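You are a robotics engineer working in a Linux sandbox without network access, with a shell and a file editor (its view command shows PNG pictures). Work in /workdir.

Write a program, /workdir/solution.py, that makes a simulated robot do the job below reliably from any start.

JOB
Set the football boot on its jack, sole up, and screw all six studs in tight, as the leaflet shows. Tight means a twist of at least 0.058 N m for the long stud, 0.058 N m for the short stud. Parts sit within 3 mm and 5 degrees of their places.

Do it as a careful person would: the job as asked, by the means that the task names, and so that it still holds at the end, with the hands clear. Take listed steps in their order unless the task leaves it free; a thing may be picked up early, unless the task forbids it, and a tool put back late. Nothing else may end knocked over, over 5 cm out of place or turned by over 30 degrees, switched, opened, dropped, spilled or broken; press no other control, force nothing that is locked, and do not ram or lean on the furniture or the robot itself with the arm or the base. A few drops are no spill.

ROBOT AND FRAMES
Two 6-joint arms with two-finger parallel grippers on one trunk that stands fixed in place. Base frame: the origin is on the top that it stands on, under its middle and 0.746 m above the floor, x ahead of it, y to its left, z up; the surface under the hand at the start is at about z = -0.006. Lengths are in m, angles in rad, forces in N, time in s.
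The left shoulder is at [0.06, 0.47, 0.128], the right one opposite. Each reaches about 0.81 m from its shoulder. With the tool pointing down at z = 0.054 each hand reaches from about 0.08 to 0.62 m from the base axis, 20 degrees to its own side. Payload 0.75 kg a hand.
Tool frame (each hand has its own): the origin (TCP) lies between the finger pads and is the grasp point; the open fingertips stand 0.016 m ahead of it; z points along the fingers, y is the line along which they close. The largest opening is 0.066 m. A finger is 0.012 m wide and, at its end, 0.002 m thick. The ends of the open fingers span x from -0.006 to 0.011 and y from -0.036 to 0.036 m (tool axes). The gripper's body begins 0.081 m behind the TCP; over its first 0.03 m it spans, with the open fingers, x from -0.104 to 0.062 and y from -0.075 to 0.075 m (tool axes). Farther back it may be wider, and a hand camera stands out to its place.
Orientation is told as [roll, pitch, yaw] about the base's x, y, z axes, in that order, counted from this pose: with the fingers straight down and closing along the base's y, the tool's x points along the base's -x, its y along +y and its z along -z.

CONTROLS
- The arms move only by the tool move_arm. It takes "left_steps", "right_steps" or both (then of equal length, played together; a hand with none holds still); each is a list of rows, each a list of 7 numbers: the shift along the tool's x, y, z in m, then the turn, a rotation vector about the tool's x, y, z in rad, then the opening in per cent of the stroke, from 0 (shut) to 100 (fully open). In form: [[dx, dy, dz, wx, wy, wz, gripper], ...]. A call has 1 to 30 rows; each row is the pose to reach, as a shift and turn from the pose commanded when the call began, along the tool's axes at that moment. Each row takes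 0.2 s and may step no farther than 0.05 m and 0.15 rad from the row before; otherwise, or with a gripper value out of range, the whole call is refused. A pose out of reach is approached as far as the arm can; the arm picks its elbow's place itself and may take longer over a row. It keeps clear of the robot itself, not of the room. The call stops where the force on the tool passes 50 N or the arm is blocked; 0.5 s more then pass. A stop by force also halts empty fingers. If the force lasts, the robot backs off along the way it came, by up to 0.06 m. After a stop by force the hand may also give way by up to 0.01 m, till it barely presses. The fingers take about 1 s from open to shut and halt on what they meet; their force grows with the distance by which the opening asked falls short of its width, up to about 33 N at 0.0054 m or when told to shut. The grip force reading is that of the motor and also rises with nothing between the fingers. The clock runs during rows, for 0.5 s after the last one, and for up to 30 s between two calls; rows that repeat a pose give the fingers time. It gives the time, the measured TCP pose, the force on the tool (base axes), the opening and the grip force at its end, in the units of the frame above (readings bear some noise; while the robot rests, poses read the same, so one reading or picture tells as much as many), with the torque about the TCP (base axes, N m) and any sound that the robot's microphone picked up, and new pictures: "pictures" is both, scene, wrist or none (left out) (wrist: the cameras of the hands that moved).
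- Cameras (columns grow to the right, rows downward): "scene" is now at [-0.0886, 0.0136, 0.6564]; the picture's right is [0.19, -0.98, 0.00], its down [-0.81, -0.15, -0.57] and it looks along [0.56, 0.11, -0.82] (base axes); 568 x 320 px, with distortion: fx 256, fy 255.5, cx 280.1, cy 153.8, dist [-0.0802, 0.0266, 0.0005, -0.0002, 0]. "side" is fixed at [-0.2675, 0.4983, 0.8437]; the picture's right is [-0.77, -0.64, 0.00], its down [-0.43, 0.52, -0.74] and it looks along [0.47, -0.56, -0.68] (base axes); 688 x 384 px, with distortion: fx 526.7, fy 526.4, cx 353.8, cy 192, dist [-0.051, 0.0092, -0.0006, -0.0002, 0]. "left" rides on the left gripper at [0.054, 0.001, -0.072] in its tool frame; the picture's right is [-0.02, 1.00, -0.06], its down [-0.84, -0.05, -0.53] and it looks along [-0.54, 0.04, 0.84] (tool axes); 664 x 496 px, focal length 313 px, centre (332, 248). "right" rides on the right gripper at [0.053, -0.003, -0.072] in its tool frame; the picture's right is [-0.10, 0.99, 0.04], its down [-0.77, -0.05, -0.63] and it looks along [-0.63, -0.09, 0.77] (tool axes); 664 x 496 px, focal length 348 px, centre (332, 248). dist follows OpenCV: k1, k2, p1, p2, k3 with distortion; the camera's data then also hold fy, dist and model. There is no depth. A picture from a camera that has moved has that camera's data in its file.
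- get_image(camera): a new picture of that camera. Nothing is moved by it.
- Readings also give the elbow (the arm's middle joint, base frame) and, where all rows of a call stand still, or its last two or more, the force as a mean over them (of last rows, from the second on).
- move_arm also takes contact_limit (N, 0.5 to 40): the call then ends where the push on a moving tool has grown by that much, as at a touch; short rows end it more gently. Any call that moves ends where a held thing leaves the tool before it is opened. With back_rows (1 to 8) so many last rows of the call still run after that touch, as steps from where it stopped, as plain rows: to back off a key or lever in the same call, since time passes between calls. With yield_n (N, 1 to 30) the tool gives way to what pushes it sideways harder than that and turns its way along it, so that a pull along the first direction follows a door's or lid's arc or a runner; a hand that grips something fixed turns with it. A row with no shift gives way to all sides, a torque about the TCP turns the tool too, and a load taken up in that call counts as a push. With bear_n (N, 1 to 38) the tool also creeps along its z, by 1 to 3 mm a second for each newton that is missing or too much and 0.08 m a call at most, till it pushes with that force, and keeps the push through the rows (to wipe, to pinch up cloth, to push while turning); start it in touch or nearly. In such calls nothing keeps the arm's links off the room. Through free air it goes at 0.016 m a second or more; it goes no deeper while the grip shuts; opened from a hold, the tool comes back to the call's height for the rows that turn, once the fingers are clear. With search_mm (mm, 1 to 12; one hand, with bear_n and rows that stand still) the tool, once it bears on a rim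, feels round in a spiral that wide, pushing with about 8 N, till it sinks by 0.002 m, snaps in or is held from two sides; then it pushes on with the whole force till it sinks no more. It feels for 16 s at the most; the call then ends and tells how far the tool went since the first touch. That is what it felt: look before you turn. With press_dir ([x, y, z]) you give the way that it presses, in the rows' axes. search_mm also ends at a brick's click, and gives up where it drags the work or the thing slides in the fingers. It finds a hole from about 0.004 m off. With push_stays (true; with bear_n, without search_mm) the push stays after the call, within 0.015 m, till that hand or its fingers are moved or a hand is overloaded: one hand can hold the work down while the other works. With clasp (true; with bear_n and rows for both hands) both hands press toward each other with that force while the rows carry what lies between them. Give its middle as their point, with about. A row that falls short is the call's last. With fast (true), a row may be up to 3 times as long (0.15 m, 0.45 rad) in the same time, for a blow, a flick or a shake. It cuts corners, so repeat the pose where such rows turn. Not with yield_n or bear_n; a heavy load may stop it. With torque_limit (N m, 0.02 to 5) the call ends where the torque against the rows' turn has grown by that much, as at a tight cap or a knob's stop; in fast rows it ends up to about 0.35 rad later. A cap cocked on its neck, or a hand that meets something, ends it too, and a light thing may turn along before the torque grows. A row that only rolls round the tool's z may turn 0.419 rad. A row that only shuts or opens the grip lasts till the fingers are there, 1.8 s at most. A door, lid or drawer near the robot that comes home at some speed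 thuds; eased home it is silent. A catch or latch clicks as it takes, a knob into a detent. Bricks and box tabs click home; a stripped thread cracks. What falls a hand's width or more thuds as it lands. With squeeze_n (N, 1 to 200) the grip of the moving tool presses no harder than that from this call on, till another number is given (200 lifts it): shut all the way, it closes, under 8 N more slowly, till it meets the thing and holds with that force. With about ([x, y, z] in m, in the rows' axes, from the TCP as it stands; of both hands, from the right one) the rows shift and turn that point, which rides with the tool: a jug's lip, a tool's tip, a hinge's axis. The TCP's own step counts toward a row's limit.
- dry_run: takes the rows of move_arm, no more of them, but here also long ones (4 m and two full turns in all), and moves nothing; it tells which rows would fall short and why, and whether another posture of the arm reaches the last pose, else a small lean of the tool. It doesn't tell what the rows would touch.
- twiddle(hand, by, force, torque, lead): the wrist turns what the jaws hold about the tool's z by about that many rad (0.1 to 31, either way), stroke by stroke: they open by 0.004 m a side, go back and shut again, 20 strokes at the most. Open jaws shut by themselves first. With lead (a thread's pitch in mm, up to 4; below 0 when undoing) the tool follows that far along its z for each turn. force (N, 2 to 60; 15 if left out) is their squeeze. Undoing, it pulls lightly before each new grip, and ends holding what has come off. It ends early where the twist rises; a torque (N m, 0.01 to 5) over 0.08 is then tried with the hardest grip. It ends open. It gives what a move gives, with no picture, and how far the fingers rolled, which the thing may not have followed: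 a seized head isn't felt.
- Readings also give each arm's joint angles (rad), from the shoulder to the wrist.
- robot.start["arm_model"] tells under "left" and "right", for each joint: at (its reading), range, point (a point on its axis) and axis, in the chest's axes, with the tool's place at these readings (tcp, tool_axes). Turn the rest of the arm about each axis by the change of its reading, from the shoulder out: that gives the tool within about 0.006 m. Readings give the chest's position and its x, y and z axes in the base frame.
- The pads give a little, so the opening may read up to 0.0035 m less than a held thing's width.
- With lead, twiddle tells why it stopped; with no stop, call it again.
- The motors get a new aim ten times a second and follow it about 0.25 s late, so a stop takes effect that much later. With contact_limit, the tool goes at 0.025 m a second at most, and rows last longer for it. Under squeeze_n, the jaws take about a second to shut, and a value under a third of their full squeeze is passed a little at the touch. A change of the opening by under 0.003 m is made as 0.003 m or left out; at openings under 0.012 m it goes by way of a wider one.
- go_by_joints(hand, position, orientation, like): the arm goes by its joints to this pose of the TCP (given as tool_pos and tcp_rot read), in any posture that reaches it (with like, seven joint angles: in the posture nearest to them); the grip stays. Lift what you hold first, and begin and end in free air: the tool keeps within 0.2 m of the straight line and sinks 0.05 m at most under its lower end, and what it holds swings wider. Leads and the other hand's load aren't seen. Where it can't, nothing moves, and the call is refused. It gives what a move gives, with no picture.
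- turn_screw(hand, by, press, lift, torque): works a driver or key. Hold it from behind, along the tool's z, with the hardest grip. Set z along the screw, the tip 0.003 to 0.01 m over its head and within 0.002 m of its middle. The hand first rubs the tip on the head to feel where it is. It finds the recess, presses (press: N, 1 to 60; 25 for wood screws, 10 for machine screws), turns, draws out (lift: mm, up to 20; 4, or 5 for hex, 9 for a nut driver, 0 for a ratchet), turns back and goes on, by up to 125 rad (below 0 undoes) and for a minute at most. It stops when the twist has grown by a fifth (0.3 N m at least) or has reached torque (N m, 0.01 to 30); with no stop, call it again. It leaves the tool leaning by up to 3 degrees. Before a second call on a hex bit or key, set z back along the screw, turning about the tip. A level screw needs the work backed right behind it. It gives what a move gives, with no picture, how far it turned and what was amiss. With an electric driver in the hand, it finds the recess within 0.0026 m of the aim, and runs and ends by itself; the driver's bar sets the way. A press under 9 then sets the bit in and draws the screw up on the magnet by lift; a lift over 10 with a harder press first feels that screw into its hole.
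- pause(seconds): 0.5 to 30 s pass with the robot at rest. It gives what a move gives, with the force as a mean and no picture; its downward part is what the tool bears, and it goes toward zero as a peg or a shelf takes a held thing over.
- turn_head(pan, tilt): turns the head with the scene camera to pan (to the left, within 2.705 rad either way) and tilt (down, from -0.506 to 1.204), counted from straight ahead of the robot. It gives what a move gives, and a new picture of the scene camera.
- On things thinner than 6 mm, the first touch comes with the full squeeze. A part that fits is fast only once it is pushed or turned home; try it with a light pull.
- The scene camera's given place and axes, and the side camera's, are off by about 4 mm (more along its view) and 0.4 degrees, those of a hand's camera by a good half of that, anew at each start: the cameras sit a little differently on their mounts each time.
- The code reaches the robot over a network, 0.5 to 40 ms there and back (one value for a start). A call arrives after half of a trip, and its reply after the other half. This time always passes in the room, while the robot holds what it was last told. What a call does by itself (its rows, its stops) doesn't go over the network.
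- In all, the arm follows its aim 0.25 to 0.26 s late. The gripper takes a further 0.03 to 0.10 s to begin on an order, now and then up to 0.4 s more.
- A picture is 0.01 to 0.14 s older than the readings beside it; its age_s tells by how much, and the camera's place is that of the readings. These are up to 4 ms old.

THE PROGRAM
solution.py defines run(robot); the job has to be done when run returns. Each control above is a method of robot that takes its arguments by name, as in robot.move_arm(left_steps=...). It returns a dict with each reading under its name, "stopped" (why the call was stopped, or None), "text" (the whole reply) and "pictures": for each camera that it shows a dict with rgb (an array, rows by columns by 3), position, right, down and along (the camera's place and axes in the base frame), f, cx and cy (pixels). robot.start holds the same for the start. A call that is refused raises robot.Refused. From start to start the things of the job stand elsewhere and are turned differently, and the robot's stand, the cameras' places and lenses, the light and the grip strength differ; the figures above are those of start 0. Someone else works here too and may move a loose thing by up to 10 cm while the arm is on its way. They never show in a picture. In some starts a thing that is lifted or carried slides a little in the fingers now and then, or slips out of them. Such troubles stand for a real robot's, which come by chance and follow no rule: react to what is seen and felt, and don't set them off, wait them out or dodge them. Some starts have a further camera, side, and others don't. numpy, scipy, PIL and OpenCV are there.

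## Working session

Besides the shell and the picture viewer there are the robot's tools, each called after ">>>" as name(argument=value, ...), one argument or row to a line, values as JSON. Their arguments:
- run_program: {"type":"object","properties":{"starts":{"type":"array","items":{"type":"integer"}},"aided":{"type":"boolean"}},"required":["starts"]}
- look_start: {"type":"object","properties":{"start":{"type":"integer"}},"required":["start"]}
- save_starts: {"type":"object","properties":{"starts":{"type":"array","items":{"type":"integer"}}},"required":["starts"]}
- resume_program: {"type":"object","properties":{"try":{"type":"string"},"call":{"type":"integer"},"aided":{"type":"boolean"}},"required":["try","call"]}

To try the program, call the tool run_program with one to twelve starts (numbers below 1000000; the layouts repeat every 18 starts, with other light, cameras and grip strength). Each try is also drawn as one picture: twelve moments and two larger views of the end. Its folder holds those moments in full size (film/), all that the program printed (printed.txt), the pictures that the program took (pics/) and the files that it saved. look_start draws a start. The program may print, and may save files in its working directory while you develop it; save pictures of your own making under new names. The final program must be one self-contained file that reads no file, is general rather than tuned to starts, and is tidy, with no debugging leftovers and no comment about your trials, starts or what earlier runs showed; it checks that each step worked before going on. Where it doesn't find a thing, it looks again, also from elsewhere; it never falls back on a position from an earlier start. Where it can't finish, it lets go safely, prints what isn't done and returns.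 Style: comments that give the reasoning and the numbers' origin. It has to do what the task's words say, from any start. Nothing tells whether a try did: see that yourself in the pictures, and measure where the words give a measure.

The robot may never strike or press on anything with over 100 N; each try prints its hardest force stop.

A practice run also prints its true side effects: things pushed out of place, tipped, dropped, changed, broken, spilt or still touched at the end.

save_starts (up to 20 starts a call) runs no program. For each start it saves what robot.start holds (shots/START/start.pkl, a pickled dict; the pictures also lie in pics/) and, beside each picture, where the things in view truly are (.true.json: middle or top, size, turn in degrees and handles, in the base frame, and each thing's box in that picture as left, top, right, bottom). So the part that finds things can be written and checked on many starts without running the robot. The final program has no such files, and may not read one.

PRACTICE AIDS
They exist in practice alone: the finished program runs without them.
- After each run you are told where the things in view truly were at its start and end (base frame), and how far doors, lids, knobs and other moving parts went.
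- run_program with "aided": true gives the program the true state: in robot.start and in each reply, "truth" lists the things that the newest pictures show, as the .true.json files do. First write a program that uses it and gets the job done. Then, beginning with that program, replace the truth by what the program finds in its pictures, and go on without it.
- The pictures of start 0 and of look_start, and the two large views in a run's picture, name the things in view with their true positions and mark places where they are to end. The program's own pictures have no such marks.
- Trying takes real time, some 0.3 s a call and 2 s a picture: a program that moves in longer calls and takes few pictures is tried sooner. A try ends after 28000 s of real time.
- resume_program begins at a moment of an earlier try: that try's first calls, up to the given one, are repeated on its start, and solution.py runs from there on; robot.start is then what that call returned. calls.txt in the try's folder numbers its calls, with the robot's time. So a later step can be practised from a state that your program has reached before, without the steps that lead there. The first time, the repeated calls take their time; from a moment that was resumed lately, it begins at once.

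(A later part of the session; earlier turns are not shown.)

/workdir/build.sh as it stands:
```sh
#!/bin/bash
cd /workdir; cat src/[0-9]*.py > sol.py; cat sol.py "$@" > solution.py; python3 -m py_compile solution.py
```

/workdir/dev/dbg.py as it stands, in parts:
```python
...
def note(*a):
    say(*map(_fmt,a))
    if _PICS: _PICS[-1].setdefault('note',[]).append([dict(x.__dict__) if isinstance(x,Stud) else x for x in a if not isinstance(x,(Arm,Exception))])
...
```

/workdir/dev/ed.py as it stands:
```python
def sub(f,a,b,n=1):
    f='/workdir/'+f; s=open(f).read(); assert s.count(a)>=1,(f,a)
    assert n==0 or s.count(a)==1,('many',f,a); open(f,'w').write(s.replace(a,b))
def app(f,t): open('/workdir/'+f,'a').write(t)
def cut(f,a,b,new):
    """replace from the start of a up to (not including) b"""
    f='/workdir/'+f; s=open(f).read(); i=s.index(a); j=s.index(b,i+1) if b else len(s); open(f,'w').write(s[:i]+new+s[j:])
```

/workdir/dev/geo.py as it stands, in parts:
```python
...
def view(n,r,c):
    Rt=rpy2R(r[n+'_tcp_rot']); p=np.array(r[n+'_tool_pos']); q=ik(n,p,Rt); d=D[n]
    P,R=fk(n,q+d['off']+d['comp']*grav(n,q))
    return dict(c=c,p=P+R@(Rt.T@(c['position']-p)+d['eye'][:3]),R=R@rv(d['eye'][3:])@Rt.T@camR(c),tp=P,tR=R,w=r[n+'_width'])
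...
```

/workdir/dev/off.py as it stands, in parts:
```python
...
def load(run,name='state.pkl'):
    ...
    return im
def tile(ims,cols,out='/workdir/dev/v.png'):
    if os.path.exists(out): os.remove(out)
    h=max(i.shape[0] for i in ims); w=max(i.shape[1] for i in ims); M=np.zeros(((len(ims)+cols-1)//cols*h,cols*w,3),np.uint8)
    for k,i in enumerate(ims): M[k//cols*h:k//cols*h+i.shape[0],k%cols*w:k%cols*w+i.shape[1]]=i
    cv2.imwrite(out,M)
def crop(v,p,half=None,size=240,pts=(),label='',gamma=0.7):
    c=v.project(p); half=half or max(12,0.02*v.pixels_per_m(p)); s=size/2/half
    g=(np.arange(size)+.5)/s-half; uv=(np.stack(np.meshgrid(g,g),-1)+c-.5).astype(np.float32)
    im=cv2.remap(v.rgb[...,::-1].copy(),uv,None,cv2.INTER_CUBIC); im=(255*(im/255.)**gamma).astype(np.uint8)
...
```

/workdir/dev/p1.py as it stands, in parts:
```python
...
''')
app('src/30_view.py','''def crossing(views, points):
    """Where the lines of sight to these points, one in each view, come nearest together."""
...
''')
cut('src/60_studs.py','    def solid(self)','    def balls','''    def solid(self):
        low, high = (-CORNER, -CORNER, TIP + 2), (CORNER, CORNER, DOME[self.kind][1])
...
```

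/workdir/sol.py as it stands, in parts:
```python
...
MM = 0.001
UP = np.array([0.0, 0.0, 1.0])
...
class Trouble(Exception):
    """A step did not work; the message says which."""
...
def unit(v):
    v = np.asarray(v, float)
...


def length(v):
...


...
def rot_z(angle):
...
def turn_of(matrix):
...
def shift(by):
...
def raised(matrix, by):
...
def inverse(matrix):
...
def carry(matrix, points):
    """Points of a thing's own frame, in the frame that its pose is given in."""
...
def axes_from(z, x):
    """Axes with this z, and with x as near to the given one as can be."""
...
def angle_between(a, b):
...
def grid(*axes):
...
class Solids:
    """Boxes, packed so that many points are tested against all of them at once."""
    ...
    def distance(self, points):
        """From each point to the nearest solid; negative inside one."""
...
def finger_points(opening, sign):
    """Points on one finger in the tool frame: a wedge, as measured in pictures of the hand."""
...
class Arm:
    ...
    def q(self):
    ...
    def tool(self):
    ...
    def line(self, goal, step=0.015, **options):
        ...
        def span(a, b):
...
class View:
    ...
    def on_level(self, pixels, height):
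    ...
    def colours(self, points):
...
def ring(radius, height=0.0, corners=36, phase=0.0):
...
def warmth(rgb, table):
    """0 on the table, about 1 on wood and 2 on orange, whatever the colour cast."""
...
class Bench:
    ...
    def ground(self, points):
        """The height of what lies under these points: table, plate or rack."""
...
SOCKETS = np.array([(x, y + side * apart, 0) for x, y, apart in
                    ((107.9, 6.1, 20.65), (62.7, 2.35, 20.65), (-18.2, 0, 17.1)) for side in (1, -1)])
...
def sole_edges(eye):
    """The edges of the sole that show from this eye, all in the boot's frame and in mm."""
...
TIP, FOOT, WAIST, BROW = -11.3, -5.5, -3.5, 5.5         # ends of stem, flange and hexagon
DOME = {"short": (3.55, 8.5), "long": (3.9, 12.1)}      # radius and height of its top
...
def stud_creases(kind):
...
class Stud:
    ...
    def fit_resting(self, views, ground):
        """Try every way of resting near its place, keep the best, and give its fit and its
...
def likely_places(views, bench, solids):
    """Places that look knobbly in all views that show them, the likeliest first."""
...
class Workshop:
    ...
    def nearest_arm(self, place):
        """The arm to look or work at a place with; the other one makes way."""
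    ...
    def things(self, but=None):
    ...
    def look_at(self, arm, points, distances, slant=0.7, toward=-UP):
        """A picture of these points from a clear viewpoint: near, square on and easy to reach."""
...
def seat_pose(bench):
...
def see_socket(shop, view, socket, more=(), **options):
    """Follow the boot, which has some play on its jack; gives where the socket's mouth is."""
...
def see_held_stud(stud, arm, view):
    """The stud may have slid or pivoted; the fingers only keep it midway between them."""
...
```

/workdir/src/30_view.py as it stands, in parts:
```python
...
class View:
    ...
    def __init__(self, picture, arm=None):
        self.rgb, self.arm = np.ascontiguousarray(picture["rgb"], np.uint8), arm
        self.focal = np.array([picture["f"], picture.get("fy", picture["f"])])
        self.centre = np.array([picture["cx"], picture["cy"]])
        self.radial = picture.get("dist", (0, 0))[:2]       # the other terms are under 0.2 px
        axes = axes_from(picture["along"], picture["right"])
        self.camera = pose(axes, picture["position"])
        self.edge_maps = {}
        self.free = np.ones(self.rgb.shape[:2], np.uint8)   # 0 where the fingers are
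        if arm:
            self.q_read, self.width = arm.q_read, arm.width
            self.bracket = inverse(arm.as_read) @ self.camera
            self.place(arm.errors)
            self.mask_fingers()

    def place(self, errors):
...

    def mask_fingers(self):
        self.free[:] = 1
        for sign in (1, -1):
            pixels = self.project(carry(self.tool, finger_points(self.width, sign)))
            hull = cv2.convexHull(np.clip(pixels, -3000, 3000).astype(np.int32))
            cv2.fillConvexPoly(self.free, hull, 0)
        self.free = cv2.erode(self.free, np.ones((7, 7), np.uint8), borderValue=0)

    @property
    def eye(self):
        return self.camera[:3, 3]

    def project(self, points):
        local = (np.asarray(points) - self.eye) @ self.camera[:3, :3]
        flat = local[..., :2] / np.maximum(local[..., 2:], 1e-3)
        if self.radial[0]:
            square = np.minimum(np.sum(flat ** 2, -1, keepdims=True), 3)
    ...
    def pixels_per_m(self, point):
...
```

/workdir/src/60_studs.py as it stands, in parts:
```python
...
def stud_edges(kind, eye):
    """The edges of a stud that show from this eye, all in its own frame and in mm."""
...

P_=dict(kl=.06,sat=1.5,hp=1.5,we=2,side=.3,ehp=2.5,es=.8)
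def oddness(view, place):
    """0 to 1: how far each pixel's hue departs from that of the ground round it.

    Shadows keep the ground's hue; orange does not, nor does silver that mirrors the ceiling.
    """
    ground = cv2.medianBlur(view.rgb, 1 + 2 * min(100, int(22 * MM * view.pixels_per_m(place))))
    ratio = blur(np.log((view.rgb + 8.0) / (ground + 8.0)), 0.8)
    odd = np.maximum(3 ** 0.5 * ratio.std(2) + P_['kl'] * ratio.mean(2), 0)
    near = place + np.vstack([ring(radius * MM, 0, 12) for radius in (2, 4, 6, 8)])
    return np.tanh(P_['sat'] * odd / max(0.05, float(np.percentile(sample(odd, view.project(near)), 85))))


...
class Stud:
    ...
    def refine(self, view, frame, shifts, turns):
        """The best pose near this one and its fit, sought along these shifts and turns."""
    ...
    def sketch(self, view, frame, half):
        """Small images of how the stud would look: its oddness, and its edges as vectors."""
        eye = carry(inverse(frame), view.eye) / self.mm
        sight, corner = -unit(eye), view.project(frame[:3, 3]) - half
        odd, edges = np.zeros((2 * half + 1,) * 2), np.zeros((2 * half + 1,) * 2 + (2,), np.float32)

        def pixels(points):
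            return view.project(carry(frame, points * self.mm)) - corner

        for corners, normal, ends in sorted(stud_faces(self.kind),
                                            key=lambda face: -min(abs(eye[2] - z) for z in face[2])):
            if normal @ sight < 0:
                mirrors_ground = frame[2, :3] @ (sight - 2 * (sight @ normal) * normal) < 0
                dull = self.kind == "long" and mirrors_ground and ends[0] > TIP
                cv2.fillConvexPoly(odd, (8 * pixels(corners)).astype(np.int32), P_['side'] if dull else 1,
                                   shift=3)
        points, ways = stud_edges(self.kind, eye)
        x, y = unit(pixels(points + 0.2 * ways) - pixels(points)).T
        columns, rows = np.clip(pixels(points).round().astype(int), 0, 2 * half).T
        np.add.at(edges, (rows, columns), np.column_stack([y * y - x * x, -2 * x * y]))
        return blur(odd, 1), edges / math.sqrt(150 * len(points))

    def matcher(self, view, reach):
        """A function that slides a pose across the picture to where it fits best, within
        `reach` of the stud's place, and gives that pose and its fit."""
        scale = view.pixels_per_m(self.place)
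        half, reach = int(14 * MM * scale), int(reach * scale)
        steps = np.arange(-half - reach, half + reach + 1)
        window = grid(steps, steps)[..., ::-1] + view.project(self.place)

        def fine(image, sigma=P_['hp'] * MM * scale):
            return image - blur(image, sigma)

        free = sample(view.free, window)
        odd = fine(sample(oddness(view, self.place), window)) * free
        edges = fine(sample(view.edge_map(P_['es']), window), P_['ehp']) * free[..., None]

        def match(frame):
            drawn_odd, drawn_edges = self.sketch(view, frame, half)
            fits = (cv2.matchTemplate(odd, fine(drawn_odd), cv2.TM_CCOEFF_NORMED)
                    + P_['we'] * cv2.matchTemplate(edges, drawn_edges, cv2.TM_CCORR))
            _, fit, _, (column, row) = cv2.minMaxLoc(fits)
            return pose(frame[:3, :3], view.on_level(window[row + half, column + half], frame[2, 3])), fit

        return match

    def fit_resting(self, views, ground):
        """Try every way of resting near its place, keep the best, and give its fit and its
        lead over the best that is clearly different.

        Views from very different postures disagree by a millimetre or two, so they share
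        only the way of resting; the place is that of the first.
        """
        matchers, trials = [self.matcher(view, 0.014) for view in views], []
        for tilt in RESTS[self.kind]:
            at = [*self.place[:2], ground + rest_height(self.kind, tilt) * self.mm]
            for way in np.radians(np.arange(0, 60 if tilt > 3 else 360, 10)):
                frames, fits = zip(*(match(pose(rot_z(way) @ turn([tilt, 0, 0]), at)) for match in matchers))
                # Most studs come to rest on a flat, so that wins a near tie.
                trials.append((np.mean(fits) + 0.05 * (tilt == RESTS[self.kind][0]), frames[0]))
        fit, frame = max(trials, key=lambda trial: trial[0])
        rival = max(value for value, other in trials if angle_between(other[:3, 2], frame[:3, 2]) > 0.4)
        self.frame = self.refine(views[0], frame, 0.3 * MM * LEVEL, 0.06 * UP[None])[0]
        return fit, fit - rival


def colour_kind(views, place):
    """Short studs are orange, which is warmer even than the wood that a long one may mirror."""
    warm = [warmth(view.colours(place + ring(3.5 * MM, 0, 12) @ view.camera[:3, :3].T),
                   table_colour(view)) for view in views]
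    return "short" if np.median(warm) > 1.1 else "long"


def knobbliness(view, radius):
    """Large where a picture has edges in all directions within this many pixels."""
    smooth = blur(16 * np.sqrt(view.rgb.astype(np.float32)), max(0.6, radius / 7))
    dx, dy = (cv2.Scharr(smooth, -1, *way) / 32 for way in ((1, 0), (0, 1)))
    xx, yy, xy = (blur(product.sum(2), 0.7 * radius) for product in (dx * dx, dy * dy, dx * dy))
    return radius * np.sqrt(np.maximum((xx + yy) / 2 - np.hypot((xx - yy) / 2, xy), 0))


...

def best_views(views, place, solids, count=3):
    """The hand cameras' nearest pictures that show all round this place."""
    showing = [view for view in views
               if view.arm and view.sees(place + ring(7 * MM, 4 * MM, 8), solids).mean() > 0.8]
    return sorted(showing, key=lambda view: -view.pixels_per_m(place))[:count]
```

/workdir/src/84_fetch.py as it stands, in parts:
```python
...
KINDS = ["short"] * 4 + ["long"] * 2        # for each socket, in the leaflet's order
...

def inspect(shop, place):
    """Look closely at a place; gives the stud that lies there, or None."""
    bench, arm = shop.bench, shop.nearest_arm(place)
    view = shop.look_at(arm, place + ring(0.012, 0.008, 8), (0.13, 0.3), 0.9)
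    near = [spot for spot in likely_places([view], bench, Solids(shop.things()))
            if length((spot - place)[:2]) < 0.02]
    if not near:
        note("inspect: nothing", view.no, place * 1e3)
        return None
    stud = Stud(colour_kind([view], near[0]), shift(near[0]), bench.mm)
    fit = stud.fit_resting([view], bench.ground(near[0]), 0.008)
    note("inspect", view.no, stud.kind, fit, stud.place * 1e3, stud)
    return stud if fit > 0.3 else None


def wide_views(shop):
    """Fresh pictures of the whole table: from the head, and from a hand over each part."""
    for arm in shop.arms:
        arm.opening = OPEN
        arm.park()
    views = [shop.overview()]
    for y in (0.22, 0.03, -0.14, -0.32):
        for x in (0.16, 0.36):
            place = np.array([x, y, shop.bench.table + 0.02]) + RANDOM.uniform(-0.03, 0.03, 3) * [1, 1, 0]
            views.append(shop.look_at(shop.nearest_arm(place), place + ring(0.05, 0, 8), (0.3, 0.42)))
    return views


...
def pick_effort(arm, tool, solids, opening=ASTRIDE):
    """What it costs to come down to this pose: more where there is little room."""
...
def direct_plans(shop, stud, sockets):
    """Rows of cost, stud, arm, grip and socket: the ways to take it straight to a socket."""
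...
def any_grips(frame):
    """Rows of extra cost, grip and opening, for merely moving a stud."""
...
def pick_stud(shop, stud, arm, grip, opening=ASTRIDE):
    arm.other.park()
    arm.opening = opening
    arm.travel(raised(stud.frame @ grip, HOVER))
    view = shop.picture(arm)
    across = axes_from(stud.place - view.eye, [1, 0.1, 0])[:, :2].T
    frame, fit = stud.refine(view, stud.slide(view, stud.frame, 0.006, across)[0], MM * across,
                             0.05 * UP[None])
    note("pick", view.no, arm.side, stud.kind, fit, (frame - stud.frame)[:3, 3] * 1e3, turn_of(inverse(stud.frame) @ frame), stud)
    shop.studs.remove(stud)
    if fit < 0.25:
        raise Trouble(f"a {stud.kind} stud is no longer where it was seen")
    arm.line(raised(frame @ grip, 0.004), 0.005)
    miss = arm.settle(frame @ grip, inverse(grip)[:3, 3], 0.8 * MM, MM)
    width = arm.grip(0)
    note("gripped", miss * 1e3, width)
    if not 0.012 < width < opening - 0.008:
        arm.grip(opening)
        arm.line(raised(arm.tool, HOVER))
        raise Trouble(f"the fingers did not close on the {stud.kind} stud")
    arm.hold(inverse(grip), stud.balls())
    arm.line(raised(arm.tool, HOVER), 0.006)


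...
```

```bash
cd /workdir && cat > /tmp/e.py <<'EOF'
import sys; sys.path.insert(0,'/workdir/dev')
from ed import *
f='src/60_studs.py'
sub(f,"P_=dict(kl=.06,sat=1.5,hp=1.5,we=2,side=.3,ehp=2.5,es=.8)\n","")
sub(f,"P_['kl']","0.06"); sub(f,"P_['sat']","1.5"); sub(f,"P_['side']","0.3"); sub(f,"P_['hp']","1.5"); sub(f,"P_['es']","0.8"); sub(f,"P_['ehp']","2.5"); sub(f,"P_['we']","3")
cut(f,"def colour_kind","def knobbliness",'''def colour_kind(view, place):
    """Orange has a warmth of 0.75 and more; silver stays under 0.3 even where it mirrors wood."""
    disc = np.vstack([ring(radius * MM, 0, 12) for radius in (2, 4, 6)]) @ view.camera[:3, :3].T
    return "short" if warmth(view.colours(place + disc), 100).mean() > 0.55 else "long"


''')
cut(f,"def best_views",None,"")
EOF
python3 /tmp/e.py && ./build.sh dev/dbg.py; for s in 0 1 2 4; do echo == $s; grep -E "down|tug|in hand" runs/020_start$s/log.txt | cut -c1-170; done
```

```text
== 0
 284  439 in hand 107 0.411 [ 1.33  0.64 -0.29] [-0.02  0.    0.01]
 288  445 down [-0.68 -0.13  0.7 ] [0.11 0.21 1.87] w15.4 g33 F[-1.5  1.4  5.2] T[ 0.1   0.15 -0.04]  sag[  1.  -8. -26. -28.   6.  21.]
 291  448 tug 0.133 [-0.01  0.29 -0.55] est y92 t1 | truth ('short', [0.291, -0.026, 0.116], 174.0, 0)
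 405  593 in hand 115 0.442 [ 0.45 -0.02 -0.  ] [-0.04 -0.   -0.04]
 410  598 down [0.28 0.19 0.7 ] [0.48 0.57 0.53] w15.4 g33 F[-0.3 -1.2  4.7] T[-0.01  0.11  0.06]  sag[ -4. -10.   1.   6. -14.  -8.]
 413  601 tug 0.357 [-0.28  0.62 -0.36] est y-128 t0 | truth ('short', [0.256, -0.078, 0.116], -39.0, 0)
 501  714 in hand 123 0.203 [ 0.04  0.12 -0.03] [ 0.11 -0.02 -0.05]
 506  719 down [ 0.09 -0.46  0.31] [-0.39  0.29 -0.95] w16.2 g32 F[1.7 1.2 4.4] T[-0.1   0.13  0.06]  sag[ -6.  -8.  -2.   5.  -9. -14.]
 509  722 tug 6.259 [3.85 3.77 0.42] est y-128 t1 | truth ('short', [0.295, -0.066, 0.119], -37.0, 145)
 512  725 in hand 126 0.233 [-0.21  0.3  -0.14] [-0.    0.   -0.01]
 520  732 down [-1.04 -0.46 -0.01] [-1.03 -0.36 -0.76] w16.1 g33 F[0.7 0.3 3. ] T[-0.13  0.09  0.07]  sag[ -7.  -9.   1.   6.  -3. -13.]
 523  734 tug 8.243 [5.49 3.36 0.03] est y-125 t1 | truth ('short', [0.293, -0.066, 0.121], -33.0, 145)
 526  737 in hand 129 0.216 [-0.28  0.05  0.01] [ 0.01 -0.   -0.03]
 530  742 down [-0.61  0.1  -0.24] [2.   0.55 0.13] w16.1 g33 F[1.1 0.7 3.5] T[-0.15  0.09  0.08]  sag[ -5. -12.  -3.   4. -11. -10.]
 533  744 tug 6.234 [4.4  3.17 0.19] est y-125 t1 | truth ('short', [0.296, -0.066, 0.121], -32.0, 145)
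 536  747 in hand 132 0.231 [ 0.25  0.04 -0.07] [-0.01  0.   -0.  ]
 542  753 down [ 0.27 -0.58  0.08] [-0.54  1.6   0.44] w15.9 g33 F[1.3 0.7 3.4] T[-0.04  0.19  0.  ]  sag[ -8. -11.  -4.   4.  -9.  -9.]
 545  755 tug 5.905 [ 4.28  2.21 -0.15] est y-125 t1 | truth ('short', [0.293, -0.066, 0.121], -31.0, 145)
 548  758 in hand 135 0.222 [ 0.2  -0.04  0.  ] [ 0.01 -0.    0.01]
 556  766 down [-0.02 -0.71  0.59] [-1.3  -1.35 -0.98] w15.8 g33 F[-5.4 -1.7  2.9] T[-0.07 -0.11 -0.07]  sag[-8. -9. -0.  4. -5. -8.]
 559  768 tug 6.827 [5.28 3.16 0.14] est y-126 t2 | truth ('short', [0.293, -0.067, 0.12], -32.0, 146)
 574  789 in hand 139 0.244 [-0.63 -0.65  0.35] [-0.22  0.01 -0.1 ]
 579  795 down [-0.11 -0.28  0.22] [0.98 0.66 0.81] w15.4 g33 F[0.6 0.9 5. ] T[-0.11  0.01 -0.09]  sag[ -8. -10.   0.   5. -10.  -7.]
 582  797 tug 6.401 [4.38 3.12 0.66] est y-143 t1 | truth ('short', [0.294, -0.065, 0.118], -49.0, 169)
 585  800 in hand 142 0.301 [ 1.01 -0.02  0.  ] [-0.01 -0.    0.03]
 589  804 down [0.27 0.45 0.05] [0.11 0.96 0.87] w15.4 g33 F[0.8 0.6 7.2] T[-0.19  0.05  0.04]  sag[ -7. -10.   4.   5. -16.  -8.]
 592  806 tug 5.396 [3.13 4.33 0.77] est y-137 t2 | truth ('short', [0.296, -0.063, 0.116], -45.0, 168)
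 595  809 in hand 145 0.291 [-0.23  0.12 -0.04] [-0.   -0.    0.02]
 599  814 down [ 0.46 -0.38  0.14] [ 0.84 -0.22  1.4 ] w15.4 g33 F[ 0.3 -1.1  8. ] T[-0.14  0.1   0.07]  sag[ -7. -10.   7.   5. -16.  -5.]
 602  816 tug 5.557 [3.23 3.35 0.45] est y-136 t1 | truth ('short', [0.297, -0.064, 0.117], -44.0, 168)
 605  819 in hand 148 0.295 [ 0.48 -0.24  0.04] [ 0.   -0.    0.01]
 610  824 down [ 0.37 -0.42 -0.12] [0.15 2.4  1.64] w15.4 g33 F[4.2 2.5 7.4] T[-0.12  0.09  0.06]  sag[ -7. -11.   2.   4. -14.  -6.]
 613  826 tug 5.135 [2.79 2.67 1.72] est y-135 t2 | truth ('short', [0.298, -0.061, 0.116], -45.0, 168)
 616  828 in hand 151 0.268 [-0.62  0.27 -0.06] [ 0.01 -0.   -0.08]
 621  833 down [ 0.55 -0.29  0.8 ] [-0.88 -0.44  1.61] w15.4 g33 F[ 0.4 -0.2  6.5] T[-0.15  0.11  0.07]  sag[ -7. -11.   1.   4. -12.  -7.]
 624  835 tug 5.833 [3.78 3.35 0.32] est y-140 t1 | truth ('short', [0.297, -0.064, 0.118], -45.0, 168)
 641  855 in hand 155 0.197 [ 0.41 -0.87  0.12] [-0.2   0.01 -0.86]
 649  863 down [-0.17  0.27  1.05] [-0.4  -0.7  -1.51] w15.4 g33 F[ 0.3 -0.6  2.3] T[-0.04  0.13 -0.01]  sag[-11. -14.   6.   4. -12. -11.]
 652  865 tug 8.191 [5.73 2.67 0.29] est y-169 t1 | truth ('short', [0.296, -0.064, 0.119], -31.0, 171)
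 655  868 in hand 158 0.251 [-0.12 -0.4   0.02] [-0.    0.   -0.31]
 663  875 down [-0.42  0.36  0.3 ] [-0.77  0.01 -0.98] w15.4 g33 F[-0.5 -1.3  4.2] T[-0.01  0.17 -0.03]  sag[ -6. -14.   6.   5. -15.  -6.]
 666  877 tug 6.850 [4.32 3.9  1.13] est y159 t1 | truth ('short', [0.298, -0.062, 0.118], -45.0, 170)
 669  880 in hand 161 0.258 [-0.17 -0.53 -0.02] [-0.01 -0.02 -0.05]
 674  885 down [0.09 0.36 0.12] [ 1.83  0.94 -1.18] w15.4 g33 F[3.4 1.8 4.7] T[-0.11  0.07  0.08]  sag[ -8.  -8.  -1.   7. -13.  -7.]
 677  888 tug 6.822 [4.79 3.08 0.08] est y150 t1 | truth ('short', [0.301, -0.063, 0.118], -51.0, 169)
 680  890 in hand 164 0.258 [0.15 0.47 0.01] [-0.01 -0.03  0.05]
 684  895 down [ 0.33 -0.3   0.01] [-0.77  1.98 -1.09] w15.4 g33 F[1.2 1.5 4.1] T[-0.17  0.09  0.01]  sag[ -9.  -9.   0.   4. -12.  -7.]
 687  897 tug 7.001 [4.98 3.81 0.54] est y155 t1 | truth ('short', [0.298, -0.06, 0.118], -48.0, 168)
 690  900 in hand 167 0.290 [ 1.12 -0.91  0.33] [-0.06 -0.13  0.29]
 696  906 down [ 0.7  -0.68  0.48] [-0.38  0.19 -0.75] w15.4 g33 F[1.5 0.3 3.4] T[-0.09  0.11 -0.01]  sag[ -7. -11.   0.   7. -16.  -7.]
 699  908 tug 7.924 [5.47 2.37 1.05] est y169 t1 | truth ('short', [0.298, -0.064, 0.118], -51.0, 160)
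 708  934 in hand 171 0.393 [ 0.3   0.13 -0.11] [-0.01  0.   -0.01]
 715  941 down [-0.74  0.17 -0.34] [ 0.19 -0.39 -0.34] w15.1 g33 F[5.3 1.  5.8] T[-0.32  0.17  0.08]  sag[ -8.  -9.   2.   4.  -7. -11.]
 718  943 tug 1.631 [ 1.06  1.37 -0.53] est y-122 t1 | truth ('short', [0.3, -0.067, 0.117], -33.0, 1)
 721  946 in hand 174 0.377 [-0.1  -0.47  0.22] [-0.04  0.01  0.04]
 729  953 down [ 0.19 -1.62  0.65] [ 0.68 -0.47  0.26] w14.9 g33 F[3.5 2.9 5.3] T[-0.25  0.22  0.12]  sag[ -9. -11.   0.   2.  -9.  -7.]
 732  956 tug 1.056 [ 0.29  2.41 -0.07] est y-121 t1 | truth ('short', [0.3, -0.068, 0.116], -30.0, 1)
== 1
 285  443 in hand 97 0.391 [-0.58 -0.82  0.47] [-0.09 -0.   -0.02]
 291  451 down [-0.34  0.33  0.45] [ 0.63 -0.69  1.54] w14.6 g34 F[ 2.1 -0.6  3.3] T[ 0.13  0.05 -0.03]  sag[  6. -22.  -7.  11.  -2.  -3.]
 294  455 tug 7.179 [5.41 4.39 0.09] est y-43 t1 | truth ('short', [0.345, 0.027, 0.111], 46.0, 1)
 297  459 in hand 100 0.366 [ 0.17  0.3  -0.14] [ 0.01  0.   -0.  ]
 305  469 down [-0.85  0.39 -0.67] [0.23 0.1  0.5 ] w14.6 g33 F[ 0.9 -0.6  4.3] T[ 0.07  0.   -0.1 ]  sag[ 12. -16.  -6.  10.   1.  -1.]
 308  472 tug 2.412 [1.37 2.66 0.82] est y-40 t1 | truth ('short', [0.348, 0.027, 0.106], 49.0, 1)
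 311  476 in hand 103 0.367 [-0.14 -0.17  0.08] [-0.03 -0.   -0.  ]
 319  485 down [0.   0.01 0.1 ] [ 1.6  -0.67  0.27] w14.6 g33 F[ 5.2 -1.6  6.6] T[ 0.16  0.18 -0.09]  sag[  6. -16.  -7.  15.  -3.   2.]
 322  489 tug 1.363 [ 0.96  2.59 -0.04] est y-42 t1 | truth ('short', [0.348, 0.027, 0.106], 46.0, 1)
 325  493 in hand 106 0.354 [ 0.03  0.08 -0.03] [-0.05  0.   -0.02]
 333  503 down [-0.66  1.12 -0.59] [-2.13 -0.14  1.36] w14.5 g33 F[ 1.1 -3.1  3.9] T[ 0.12  0.05 -0.09]  sag[  9. -19.  -3.  10.  -2.  -4.]
 336  506 tug 6.276 [ 3.03  2.18 -1.35] est y-44 t2 | truth ('short', [0.345, 0.027, 0.109], 45.0, 2)
 340  517 in hand 109 0.368 [ 0.16  0.29 -0.1 ] [ 0.03  0.   -0.01]
 344  522 down [ 0.31 -0.08  0.15] [-0.35 -0.8  -0.38] w14.6 g33 F[-1.1 -1.2  4.7] T[0.11 0.13 0.09]  sag[ 13. -11.   1.  16.   3.   1.]
 347  525 tug 0.485 [1.58 0.77 1.82] est y102 t0 | truth ('short', [0.352, 0.026, 0.105], -166.0, 0)
== 2
 280  536 in hand 97 0.391 [ 0.2  -0.23  0.1 ] [-0.04 -0.   -0.01]
 284  541 down [-0.04 -0.05 -0.26] [0.02 0.11 0.45] w14.8 g33 F[0.2 2.3 4.6] T[ 0.11  0.02 -0.06]  sag[-2. -6.  1. 10. -3. -2.]
 287  544 tug 1.437 [ 1.16  2.82 -0.22] est y-54 t1 | truth ('short', [0.224, -0.006, 0.115], 37.0, 1)
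 290  548 in hand 100 0.402 [ 0.1  -0.35  0.15] [-0.03 -0.    0.13]
 296  555 down [ 0.04  0.27 -0.  ] [-0.4  -0.88  0.44] w14.8 g32 F[-0.7  0.9  4.5] T[ 0.2   0.12 -0.06]  sag[-5. -9.  1.  7. -6. -6.]
 299  559 tug 3.591 [ 2.59  2.29 -0.81] est y-47 t1 | truth ('short', [0.222, -0.006, 0.116], 42.0, 1)
 302  562 in hand 103 0.396 [ 0.09  0.94 -0.36] [-0.03  0.    0.04]
 306  568 down [-0.23 -0.4  -0.7 ] [ 0.94 -0.58  0.34] w14.8 g33 F[1.  0.5 2.2] T[ 0.16  0.05 -0.04]  sag[ -4. -12.   1.   9.  -3.  -1.]
 309  572 tug 4.004 [ 2.68  3.26 -1.22] est y-53 t1 | truth ('short', [0.222, -0.005, 0.116], 35.0, 1)
 312  575 in hand 106 0.375 [-0.35 -0.13  0.07] [-0.03  0.01 -0.04]
 317  582 down [0.83 0.05 0.47] [-0.32  0.14  0.22] w14.8 g33 F[-0.9 -0.3  4.1] T[0.04 0.1  0.  ]  sag[-2. -5. -2.  9. -4. -4.]
 320  585 tug 0.276 [-0.1   0.45 -1.18] est y-46 t1 | truth ('short', [0.225, -0.006, 0.114], 41.0, 1)
 438  718 in hand 114 0.411 [ 1.18 -1.19  0.51] [-0.04 -0.   -0.05]
 445  726 down [ 0.17 -0.04  0.56] [-0.54  0.02  0.13] w14.8 g33 F[-2.  -3.1  3.5] T[ 0.25  0.05 -0.04]  sag[ 2. -3. -4. -1. -2. 13.]
 448  728 tug 0.235 [ 0.88  0.65 -0.32] est y-119 t1 | truth ('short', [0.21, -0.047, 0.114], -32.0, 0)
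 544  851 in hand 122 0.453 [ 1.18 -0.24  0.15] [-0.03  0.    0.  ]
 548  856 down [ 0.26 -0.3  -0.27] [ 0.25 -0.85 -0.18] w14.4 g33 F[-3.1 -5.1  6. ] T[-0.04 -0.19 -0.01]  sag[  2.   1.  -5. -10.  -3.  11.]
 551  859 tug 2.029 [1.46 0.96 0.13] est y-149 t1 | truth ('short', [0.25, -0.057, 0.114], -78.0, 0)
 554  863 in hand 125 0.320 [-0.04 -0.2   0.28] [-0.05 -0.    0.56]
 564  883 in hand 127 0.206 [-0.17  0.39 -0.11] [ 0.24  0.05 -0.13]
== 4
```

```bash
cd /workdir && grep -n "P_\|best_views" src/*.py; cat > /tmp/e.py <<'EOF'
import sys; sys.path.insert(0,'/workdir/dev')
from ed import *
f='src/60_studs.py'
sub(f,'''        return fit, fit - rival

''','''        return fit, fit - rival

    def find_again(self, view):
        """Correct its place from a slant view, which tells only the part across the line of
        sight; gives the fit."""
        frame, fit = self.matcher(view, 0.007)(self.frame)
        sight = axes_from(frame[:3, 3] - view.eye, [1, 0.1, 0])
        frame[:3, 3] = view.eye + sight[:, 2] * length(self.place - view.eye)
        self.frame = self.refine(view, frame, 0.4 * MM * sight[:, :2].T, 0.05 * UP[None])[0]
        return fit

''')
EOF
python3 /tmp/e.py && ./build.sh dev/dbg.py && cat > dev/t17.py <<'EOF'
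from off import *
ims=[]
for run in ('020_start0','020_start1','020_start2','020_start4'):
    w,V,S=load(run)
    for v in V:
        for n in v.note:
            if n[0]=='pick':
                d=n[-1]; s=Stud(d['kind'],d['frame'].copy(),d['mm']); old=s.frame.copy(); fit=s.find_again(v)
                print(run,v.no,s.kind,'%.2f old %.2f'%(fit,n[4]),(s.place-old[:3,3])*1e3,n[5],turn_of(inverse(old)@s.frame))
                P=carry(s.frame,stud_edges(s.kind,carry(inverse(s.frame),v.eye)/s.mm)[0]*s.mm)
                ims.append(crop(v,s.place,size=170,pts=[P],label='%.2f'%fit))
tile(ims,7)
EOF
cd dev && python3 t17.py
```

```text
src/50_boot.py:140:                                            cv2.SOLVEPNP_AP3P)
020_start0 92 short 1.28 old 0.56 [ 0.5  -0.01  0.54] [ 0.5  -0.02  0.54] [0.   0.01 0.  ]
020_start0 94 short 1.50 old 0.50 [ 0.88 -0.36  0.48] [ 0.87 -0.38  0.48] [ 0. -0. -0.]
020_start0 106 short 1.59 old 0.53 [-0.41 -0.6  -0.6 ] [-0.4  -0.61 -0.59] [-0.    0.02  0.  ]
020_start0 114 short 1.58 old 0.59 [0.19 1.03 1.17] [0.19 1.05 1.17] [ 0. -0. -0.]
020_start0 122 short 0.98 old 0.35 [ 0.03  0.5  -0.14] [ 0.01  0.49 -0.13] [-0.   -0.01 -0.01]
020_start0 138 short 0.53 old 0.29 [ 1.87 -0.75  2.58] [ 2.83 -1.03  3.8 ] [ 0.   -0.08 -0.  ]
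020_start0 154 short 0.68 old 0.30 [ 1.08 -2.1   1.47] [ 1.9  -2.2   2.52] [ 0.   -0.14 -0.  ]
020_start0 170 short 1.63 old 0.60 [ 0.23 -0.21 -0.09] [ 0.24 -0.22 -0.1 ] [ 0.   -0.01 -0.  ]
020_start1 83 short 1.60 old 0.52 [ 0.01 -0.11 -0.03] [ 0.01 -0.11 -0.03] [ 0.   -0.01 -0.  ]
020_start1 85 short 1.45 old 0.55 [ 0.1   0.6  -0.29] [ 0.11  0.61 -0.29] [ 0. -0. -0.]
020_start1 87 short 1.04 old 0.41 [ 1.05 -0.   -0.27] [ 1.02  0.   -0.27] [-0.    0.04  0.04]
020_start1 96 short 1.70 old 0.58 [-0.28  0.12  0.01] [-0.27  0.12  0.01] [0.   0.02 0.01]
020_start1 116 short 0.12 old 0.03 [ 6.73 -1.4  -4.52] [ 0.2  -3.04 -3.33] [-0.    0.22  0.  ]
020_start2 83 short 1.54 old 0.61 [ 0.88  1.83 -0.5 ] [ 0.87  1.83 -0.51] [0.   0.01 0.  ]
020_start2 96 short 1.54 old 0.55 [-0.32 -0.3   0.49] [-0.31 -0.29  0.48] [ 0. -0. -0.]
020_start2 113 short 1.42 old 0.50 [-0.58  0.22 -0.8 ] [-0.57  0.23 -0.81] [0.   0.02 0.  ]
020_start2 121 short 1.31 old 0.57 [ 0.24  1.71 -0.32] [ 0.24  1.72 -0.33] [0.   0.01 0.  ]
020_start2 126 short 0.94 old 0.33 [ 0.31  2.19 -0.52] [ 0.28  2.2  -0.53] [0. 0. 0.]
020_start2 165 short 1.28 old 0.52 [1.73 0.15 0.02] [1.73 0.15 0.01] [ 0.   -0.04  0.05]
020_start2 203 short 0.51 old 0.20 [3.47 2.11 1.92] [2.69 2.41 1.62] [-0.    0.11  0.1 ]
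```

View /workdir/dev/v.png

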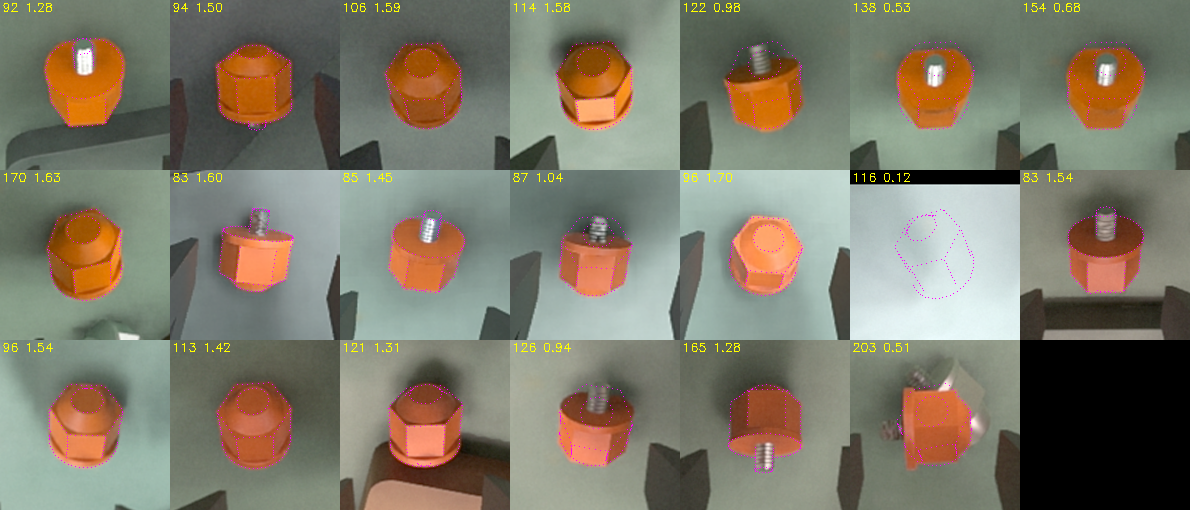

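```bash
cd /workdir
cat > /tmp/e.py <<'EOF'
import sys; sys.path.insert(0,'/workdir/dev')
from ed import *
f='src/30_view.py'
sub(f,"            self.mask_fingers()\n","""            for sign in (1, -1):
                self.mask(carry(self.tool, finger_points(self.width, sign)))
            self.free = cv2.erode(self.free, np.ones((7, 7), np.uint8), borderValue=0)
""")
cut(f,"    def mask_fingers","    @property",'''    def mask(self, points):
        """Disregard the part of the picture that these points span."""
        pixels = np.clip(self.project(points), -3000, 3000)
        cv2.fillConvexPoly(self.free, cv2.convexHull(pixels.astype(np.int32)), 0)

''')
f='src/84_fetch.py'
cut(f,"def inspect","def wide_views",'''def make_out(views, place, bench):
    """The stud that best explains these pictures of a place, with its fit and lead."""
    for kind in DOME:
        stud = Stud(kind, shift(place), bench.mm)
        fit, lead = stud.fit_resting(views, bench.ground(place))
        if colour_kind(views[0], stud.place) == kind:
            return stud, fit, lead
    return stud, 0, 0


def inspect(shop, place):
    """Look closely at a place, from more sides while in doubt; gives the stud there, or None."""
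    bench, arm = shop.bench, shop.nearest_arm(place)
    views, toward = [], -UP
    for _ in range(3):
        view = shop.look_at(arm, place + ring(0.012, 0.008, 8), (0.13, 0.3), 0.9, toward)
        for known in shop.studs:
            view.mask(carry(known.frame, stud_creases(known.kind)[0] * known.mm))
        if not views:
            place = next((spot for spot in likely_places([view], bench, Solids(shop.things()))
                          if length((spot - place)[:2]) < 0.02), place)
        views.append(view)
        # Studs fit by 0.8 to 1.7; corners of other things by under 0.7, and in one view only.
        stud, fit, lead = make_out(views, place, bench)
        note("inspect", view.no, stud.kind, fit, stud.place * 1e3, stud, lead)
        if fit < 0.45 or (fit > 0.85 and lead > 0.15 and bench.ground(place) == bench.ground(stud.place)):
            break
        place, toward = stud.place, 0.7 * rot_z(2.1) @ unit((place - view.eye) * [1, 1, 0]) - UP
    return stud if fit > 0.7 else None


''')
cut(f,"    across = axes_from(stud.place - view.eye","    arm.line(raised(frame @ grip, 0.004)",'''    shop.studs.remove(stud)
    before = stud.frame
    fit = stud.find_again(view)
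    rival = Stud(stud.kind, stud.frame, stud.mm).fit_resting([view], shop.bench.ground(stud.place))[0]
    frame = stud.frame
    note("pick", view.no, arm.side, stud.kind, fit, (frame - before)[:3, 3] * 1e3, rival, stud)
    if fit < max(0.45, rival - 0.3):
        raise Trouble(f"a {stud.kind} stud no longer lies as it was seen")
''')
EOF
python3 /tmp/e.py && ./build.sh dev/dbg.py && ls -d runs/025_* && cat > dev/t18.py <<'EOF'
# planner on real surveys
from off import *
import glob,multiprocessing as mp
cv2.setNumThreads(1)
def shop_of(run):
    w,V,S=load(run); w.studs=[]; views=[]
    for v in V:
        for n in v.note:
            if n[0]=='inspect':
                p=n[5]['frame'][:3,3]; s,fit,lead=make_out([v],p,w.bench)
                if fit>.7 and all(length(s.place-o.place)>.012 for o in w.studs): w.studs.append(s); views.append(v); s.fit=fit
    return w,views
def one(run):
    w,views=shop_of(run); out=[]; ims=[]; standing=w.boot
    for s,v in zip(w.studs,views):
        w.boot=seat_pose(w.bench); socks=[i for i in range(6) if KINDS[i]==s.kind]; P=direct_plans(w,s,socks); w.boot=standing
        best=[min([p for p in P if p[4]==i],key=lambda p:p[0],default=[np.inf]) for i in socks]; p=best[0]
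        if p[0]<2.5: out.append('%s%d:%.1f/%.1f'%(p[2].side[0],math.degrees(math.acos(-p[3][2,2])),p[0],max(q[0] for q in best)))
        else:
            so=Solids(w.things(but=s)); c=min(((e+pick_effort(a,s.frame@g,so,o),a,g,o) for e,g,o in any_grips(s.frame) for a in w.arms),key=lambda c:c[0])
            out.append('[%.1f t%d move %s %.1f o%d]'%(p[0],math.degrees(math.acos(s.frame[2,2])),c[1].side[0],c[0],c[3]*1e3))
            if c[0]>3:
                P=carry(s.frame,stud_edges(s.kind,carry(inverse(s.frame),v.eye)/s.mm)[0]*s.mm); b=w.bench
                G=s.place*[1,1,0]+grid(np.arange(-.04,.04,.0005),np.arange(-.04,.04,.0005),[s.place[2]]).reshape(-1,3); G=G[np.abs(so.distance(G))<.00025]
                ims.append(crop(v,s.place,half=.035*v.pixels_per_m(s.place),size=260,pts=[P,G],label='%s %.1f'%(run[9:],c[0])))
    print(run,*out,flush=True); return ims
if __name__=='__main__':
    with mp.Pool(2) as pool: r=pool.map(one,[r[8:] for r in sorted(glob.glob('../runs/025_*'))])
    tile(sum(r,[]),4)
EOF
cd dev && time python3 t18.py
```

```text
runs/025_start21
runs/025_start23
runs/025_start24
runs/025_start25
runs/025_start26
runs/025_start27
runs/025_start28
runs/025_start29
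runs/025_start30
runs/025_start31
runs/025_start32
runs/025_start35
025_start21 [inf t89 move r 0.0 o27] [inf t89 move r 0.0 o27] [2.6 t89 move r 0.0 o27] r80:1.6/inf [inf t89 move r 0.0 o27] r54:0.4/0.4
025_start24 r54:0.3/0.3 l54:1.2/1.2 l63:1.9/1.9 [inf t48 move l inf o27] [inf t89 move l 0.3 o27]
025_start23 l63:0.3/0.3 [inf t89 move r 1.5 o27] r80:2.1/2.4 [inf t89 move l 0.3 o27] r80:1.2/1.3 [inf t89 move l 1.3 o34]
025_start25 [inf t89 move r 1.3 o34] l80:1.6/1.6 r72:0.9/1.1 r72:1.5/2.5 [inf t89 move l 2.2 o34] r54:0.2/0.2
025_start26 r54:0.1/0.1 [inf t89 move r 1.5 o27] [inf t89 move r 1.6 o27] [inf t89 move r 0.3 o27] l54:0.5/0.5 r54:0.6/0.6
025_start28 r54:0.4/0.4 r54:0.3/0.3 [2.5 t89 move l 0.0 o27] r72:1.1/1.2 [inf t89 move l 1.0 o34] r54:0.1/0.1
025_start27 [inf t89 move r 1.3 o34] r63:0.5/0.5 r54:2.0/2.0 [inf t89 move l 0.6 o27] r54:0.1/0.1
025_start29 [inf t89 move r 0.3 o27] [inf t89 move r 1.0 o34] r54:0.1/0.1 r80:2.0/inf [inf t89 move l inf o27] r54:0.1/0.1
025_start30 [inf t89 move r 0.3 o27] [inf t89 move l 1.6 o34] [inf t89 move r 0.0 o27] [inf t89 move r 1.3 o34] r80:1.1/1.2
025_start32 r63:1.0/1.0 r63:1.0/1.0 r72:0.9/1.2 [inf t89 move r 0.0 o27] [inf t89 move l inf o27]
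025_start31 [inf t89 move l 0.0 o27] l63:0.4/0.4 [inf t89 move r 0.0 o27] r54:0.1/0.1 r72:1.3/inf r72:1.8/2.9
025_start35 [2.7 t89 move r 0.5 o27] r54:0.1/0.1 l72:2.4/inf r72:1.3/1.7 l63:2.4/2.4 r72:1.6/2.7
real	1m38.326s
user	2m57.680s
sys	0m1.114s
```

View /workdir/dev/v.png

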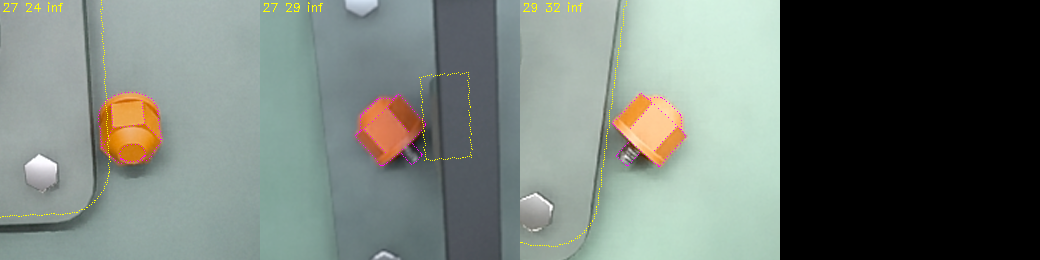

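```bash
cd /workdir && cat > dev/t19.py <<'EOF'
from off import *
ims=[]
for run in ('020_start0','020_start1','020_start2'):
    w,V,S=load(run); mm=w.bench.mm
    for k,v in enumerate(V[:-1]):
        tug=[n for n in V[k+1].note if n[0]=='tug']
        if not tug or (run[-1]=='0' and 124<v.no<170): continue
        a=v.arm; a.held=v.held; w.boot=v.boot; w.studs=[]
        for d in v.studs:
            s=Stud(d['kind'],d['frame'],mm); w.studs.append(s)
        s=Stud('short',v.tool@v.held,mm); see_held_stud(s,a,v); tip=carry(s.frame,TIP*mm*UP)
        sock=int(np.argmin(np.linalg.norm(carry(w.boot,SOCKETS*mm)-tip,axis=1)))
        boot,mouth=see_socket(w,v,sock,[s]); miss=v.on_level(v.project(mouth),tip[2])-tip
        fw=unit((tip-v.eye)*[1,1,0]); sd=np.cross(UP,fw)
        tb=[t for t in v.truth if 'boot' in t['name']][0]; ts=min([t for t in v.truth if 'stud' in t['name']],key=lambda t:length(t['centre']-s.place))
        rel=rot_z(math.radians(tb['yaw'])).T@(np.array(ts['centre'])-tb['centre'])
        print(run,v.no,sock,'miss fw %.2f side %.2f'%(miss@fw*1e3,miss@sd*1e3),'dz %.1f'%((tip-mouth)[2]*1e3),'slant %d'%math.degrees(angle_between(v.eye-tip,UP)),'tug %.1f'%tug[0][1],rel*1e3,tb['centre'],tb['yaw'],tb['tilt'])
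        P=carry(s.frame,stud_edges(s.kind,carry(inverse(s.frame),v.eye)/s.mm)[0]*s.mm)
        ims.append(crop(v,s.place,size=200,pts=[P,carry(boot,sole_edges(carry(inverse(boot),v.eye)/mm)[0]*mm)],label='%.1f'%tug[0][1]))
tile(ims,5)
EOF
cd dev && python3 t19.py
```

```text
020_start0 108 3 miss fw -0.39 side -0.31 dz 2.1 slant 21 tug 0.1 [15.59 23.08 50.  ] [0.265, -0.015, 0.066] -77.0 1
020_start0 116 0 miss fw -0.98 side -0.21 dz 0.1 slant 20 tug 0.4 [ 60.56 -22.19  50.  ] [0.263, -0.015, 0.066] -77.0 1
020_start0 124 1 miss fw 1.40 side 0.33 dz -0.5 slant 27 tug 6.3 [59.27 19.1  49.  ] [0.263, -0.016, 0.066] -78.0 0
020_start0 172 1 miss fw -0.49 side -0.27 dz 0.5 slant 23 tug 1.6 [59.99 19.12 51.  ] [0.265, -0.015, 0.065] -75.0 0
020_start0 175 1 miss fw -0.64 side -0.21 dz 0.3 slant 20 tug 1.1 [61.35 18.71 51.  ] [0.265, -0.015, 0.065] -76.0 0
020_start1 98 3 miss fw -0.46 side -0.94 dz 1.6 slant 18 tug 7.2 [15.38 21.73 48.  ] [0.329, 0.041, 0.058] -89.0 0
020_start1 101 3 miss fw 0.11 side -0.33 dz 0.9 slant 19 tug 2.4 [14.76 21.5  47.  ] [0.329, 0.041, 0.058] -88.0 1
020_start1 104 3 miss fw 3.28 side 0.13 dz -0.4 slant 16 tug 1.4 [14. 22. 47.] [0.329, 0.04, 0.058] -90.0 0
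020_start1 107 3 miss fw 2.64 side 0.79 dz 1.3 slant 14 tug 6.3 [15. 21. 48.] [0.327, 0.041, 0.058] -90.0 2
020_start1 110 3 miss fw 0.37 side 0.28 dz -0.9 slant 17 tug 0.5 [14.26 21.51 47.  ] [0.328, 0.041, 0.058] -92.0 1
020_start2 98 2 miss fw 0.42 side 0.13 dz 0.3 slant 20 tug 1.4 [ 15.44 -17.99  48.  ] [0.247, 0.003, 0.065] -103.0 0
020_start2 101 2 miss fw 0.23 side 0.20 dz -0.1 slant 18 tug 3.6 [ 15.67 -18.96  48.  ] [0.246, 0.004, 0.065] -103.0 0
020_start2 104 2 miss fw -0.68 side 0.41 dz 0.3 slant 16 tug 4.0 [ 14.47 -18.21  48.  ] [0.246, 0.003, 0.065] -103.0 1
020_start2 107 2 miss fw -0.61 side 0.18 dz 0.1 slant 15 tug 0.3 [ 16.32 -18.4   48.  ] [0.246, 0.004, 0.065] -105.0 0
020_start2 115 0 miss fw 0.30 side -0.22 dz -0.1 slant 20 tug 0.2 [ 59.16 -22.35  48.  ] [0.246, 0.004, 0.065] -104.0 1
020_start2 123 1 miss fw 0.60 side 0.08 dz -0.8 slant 35 tug 2.0 [58.85 19.91 48.  ] [0.245, 0.004, 0.065] -105.0 1
```

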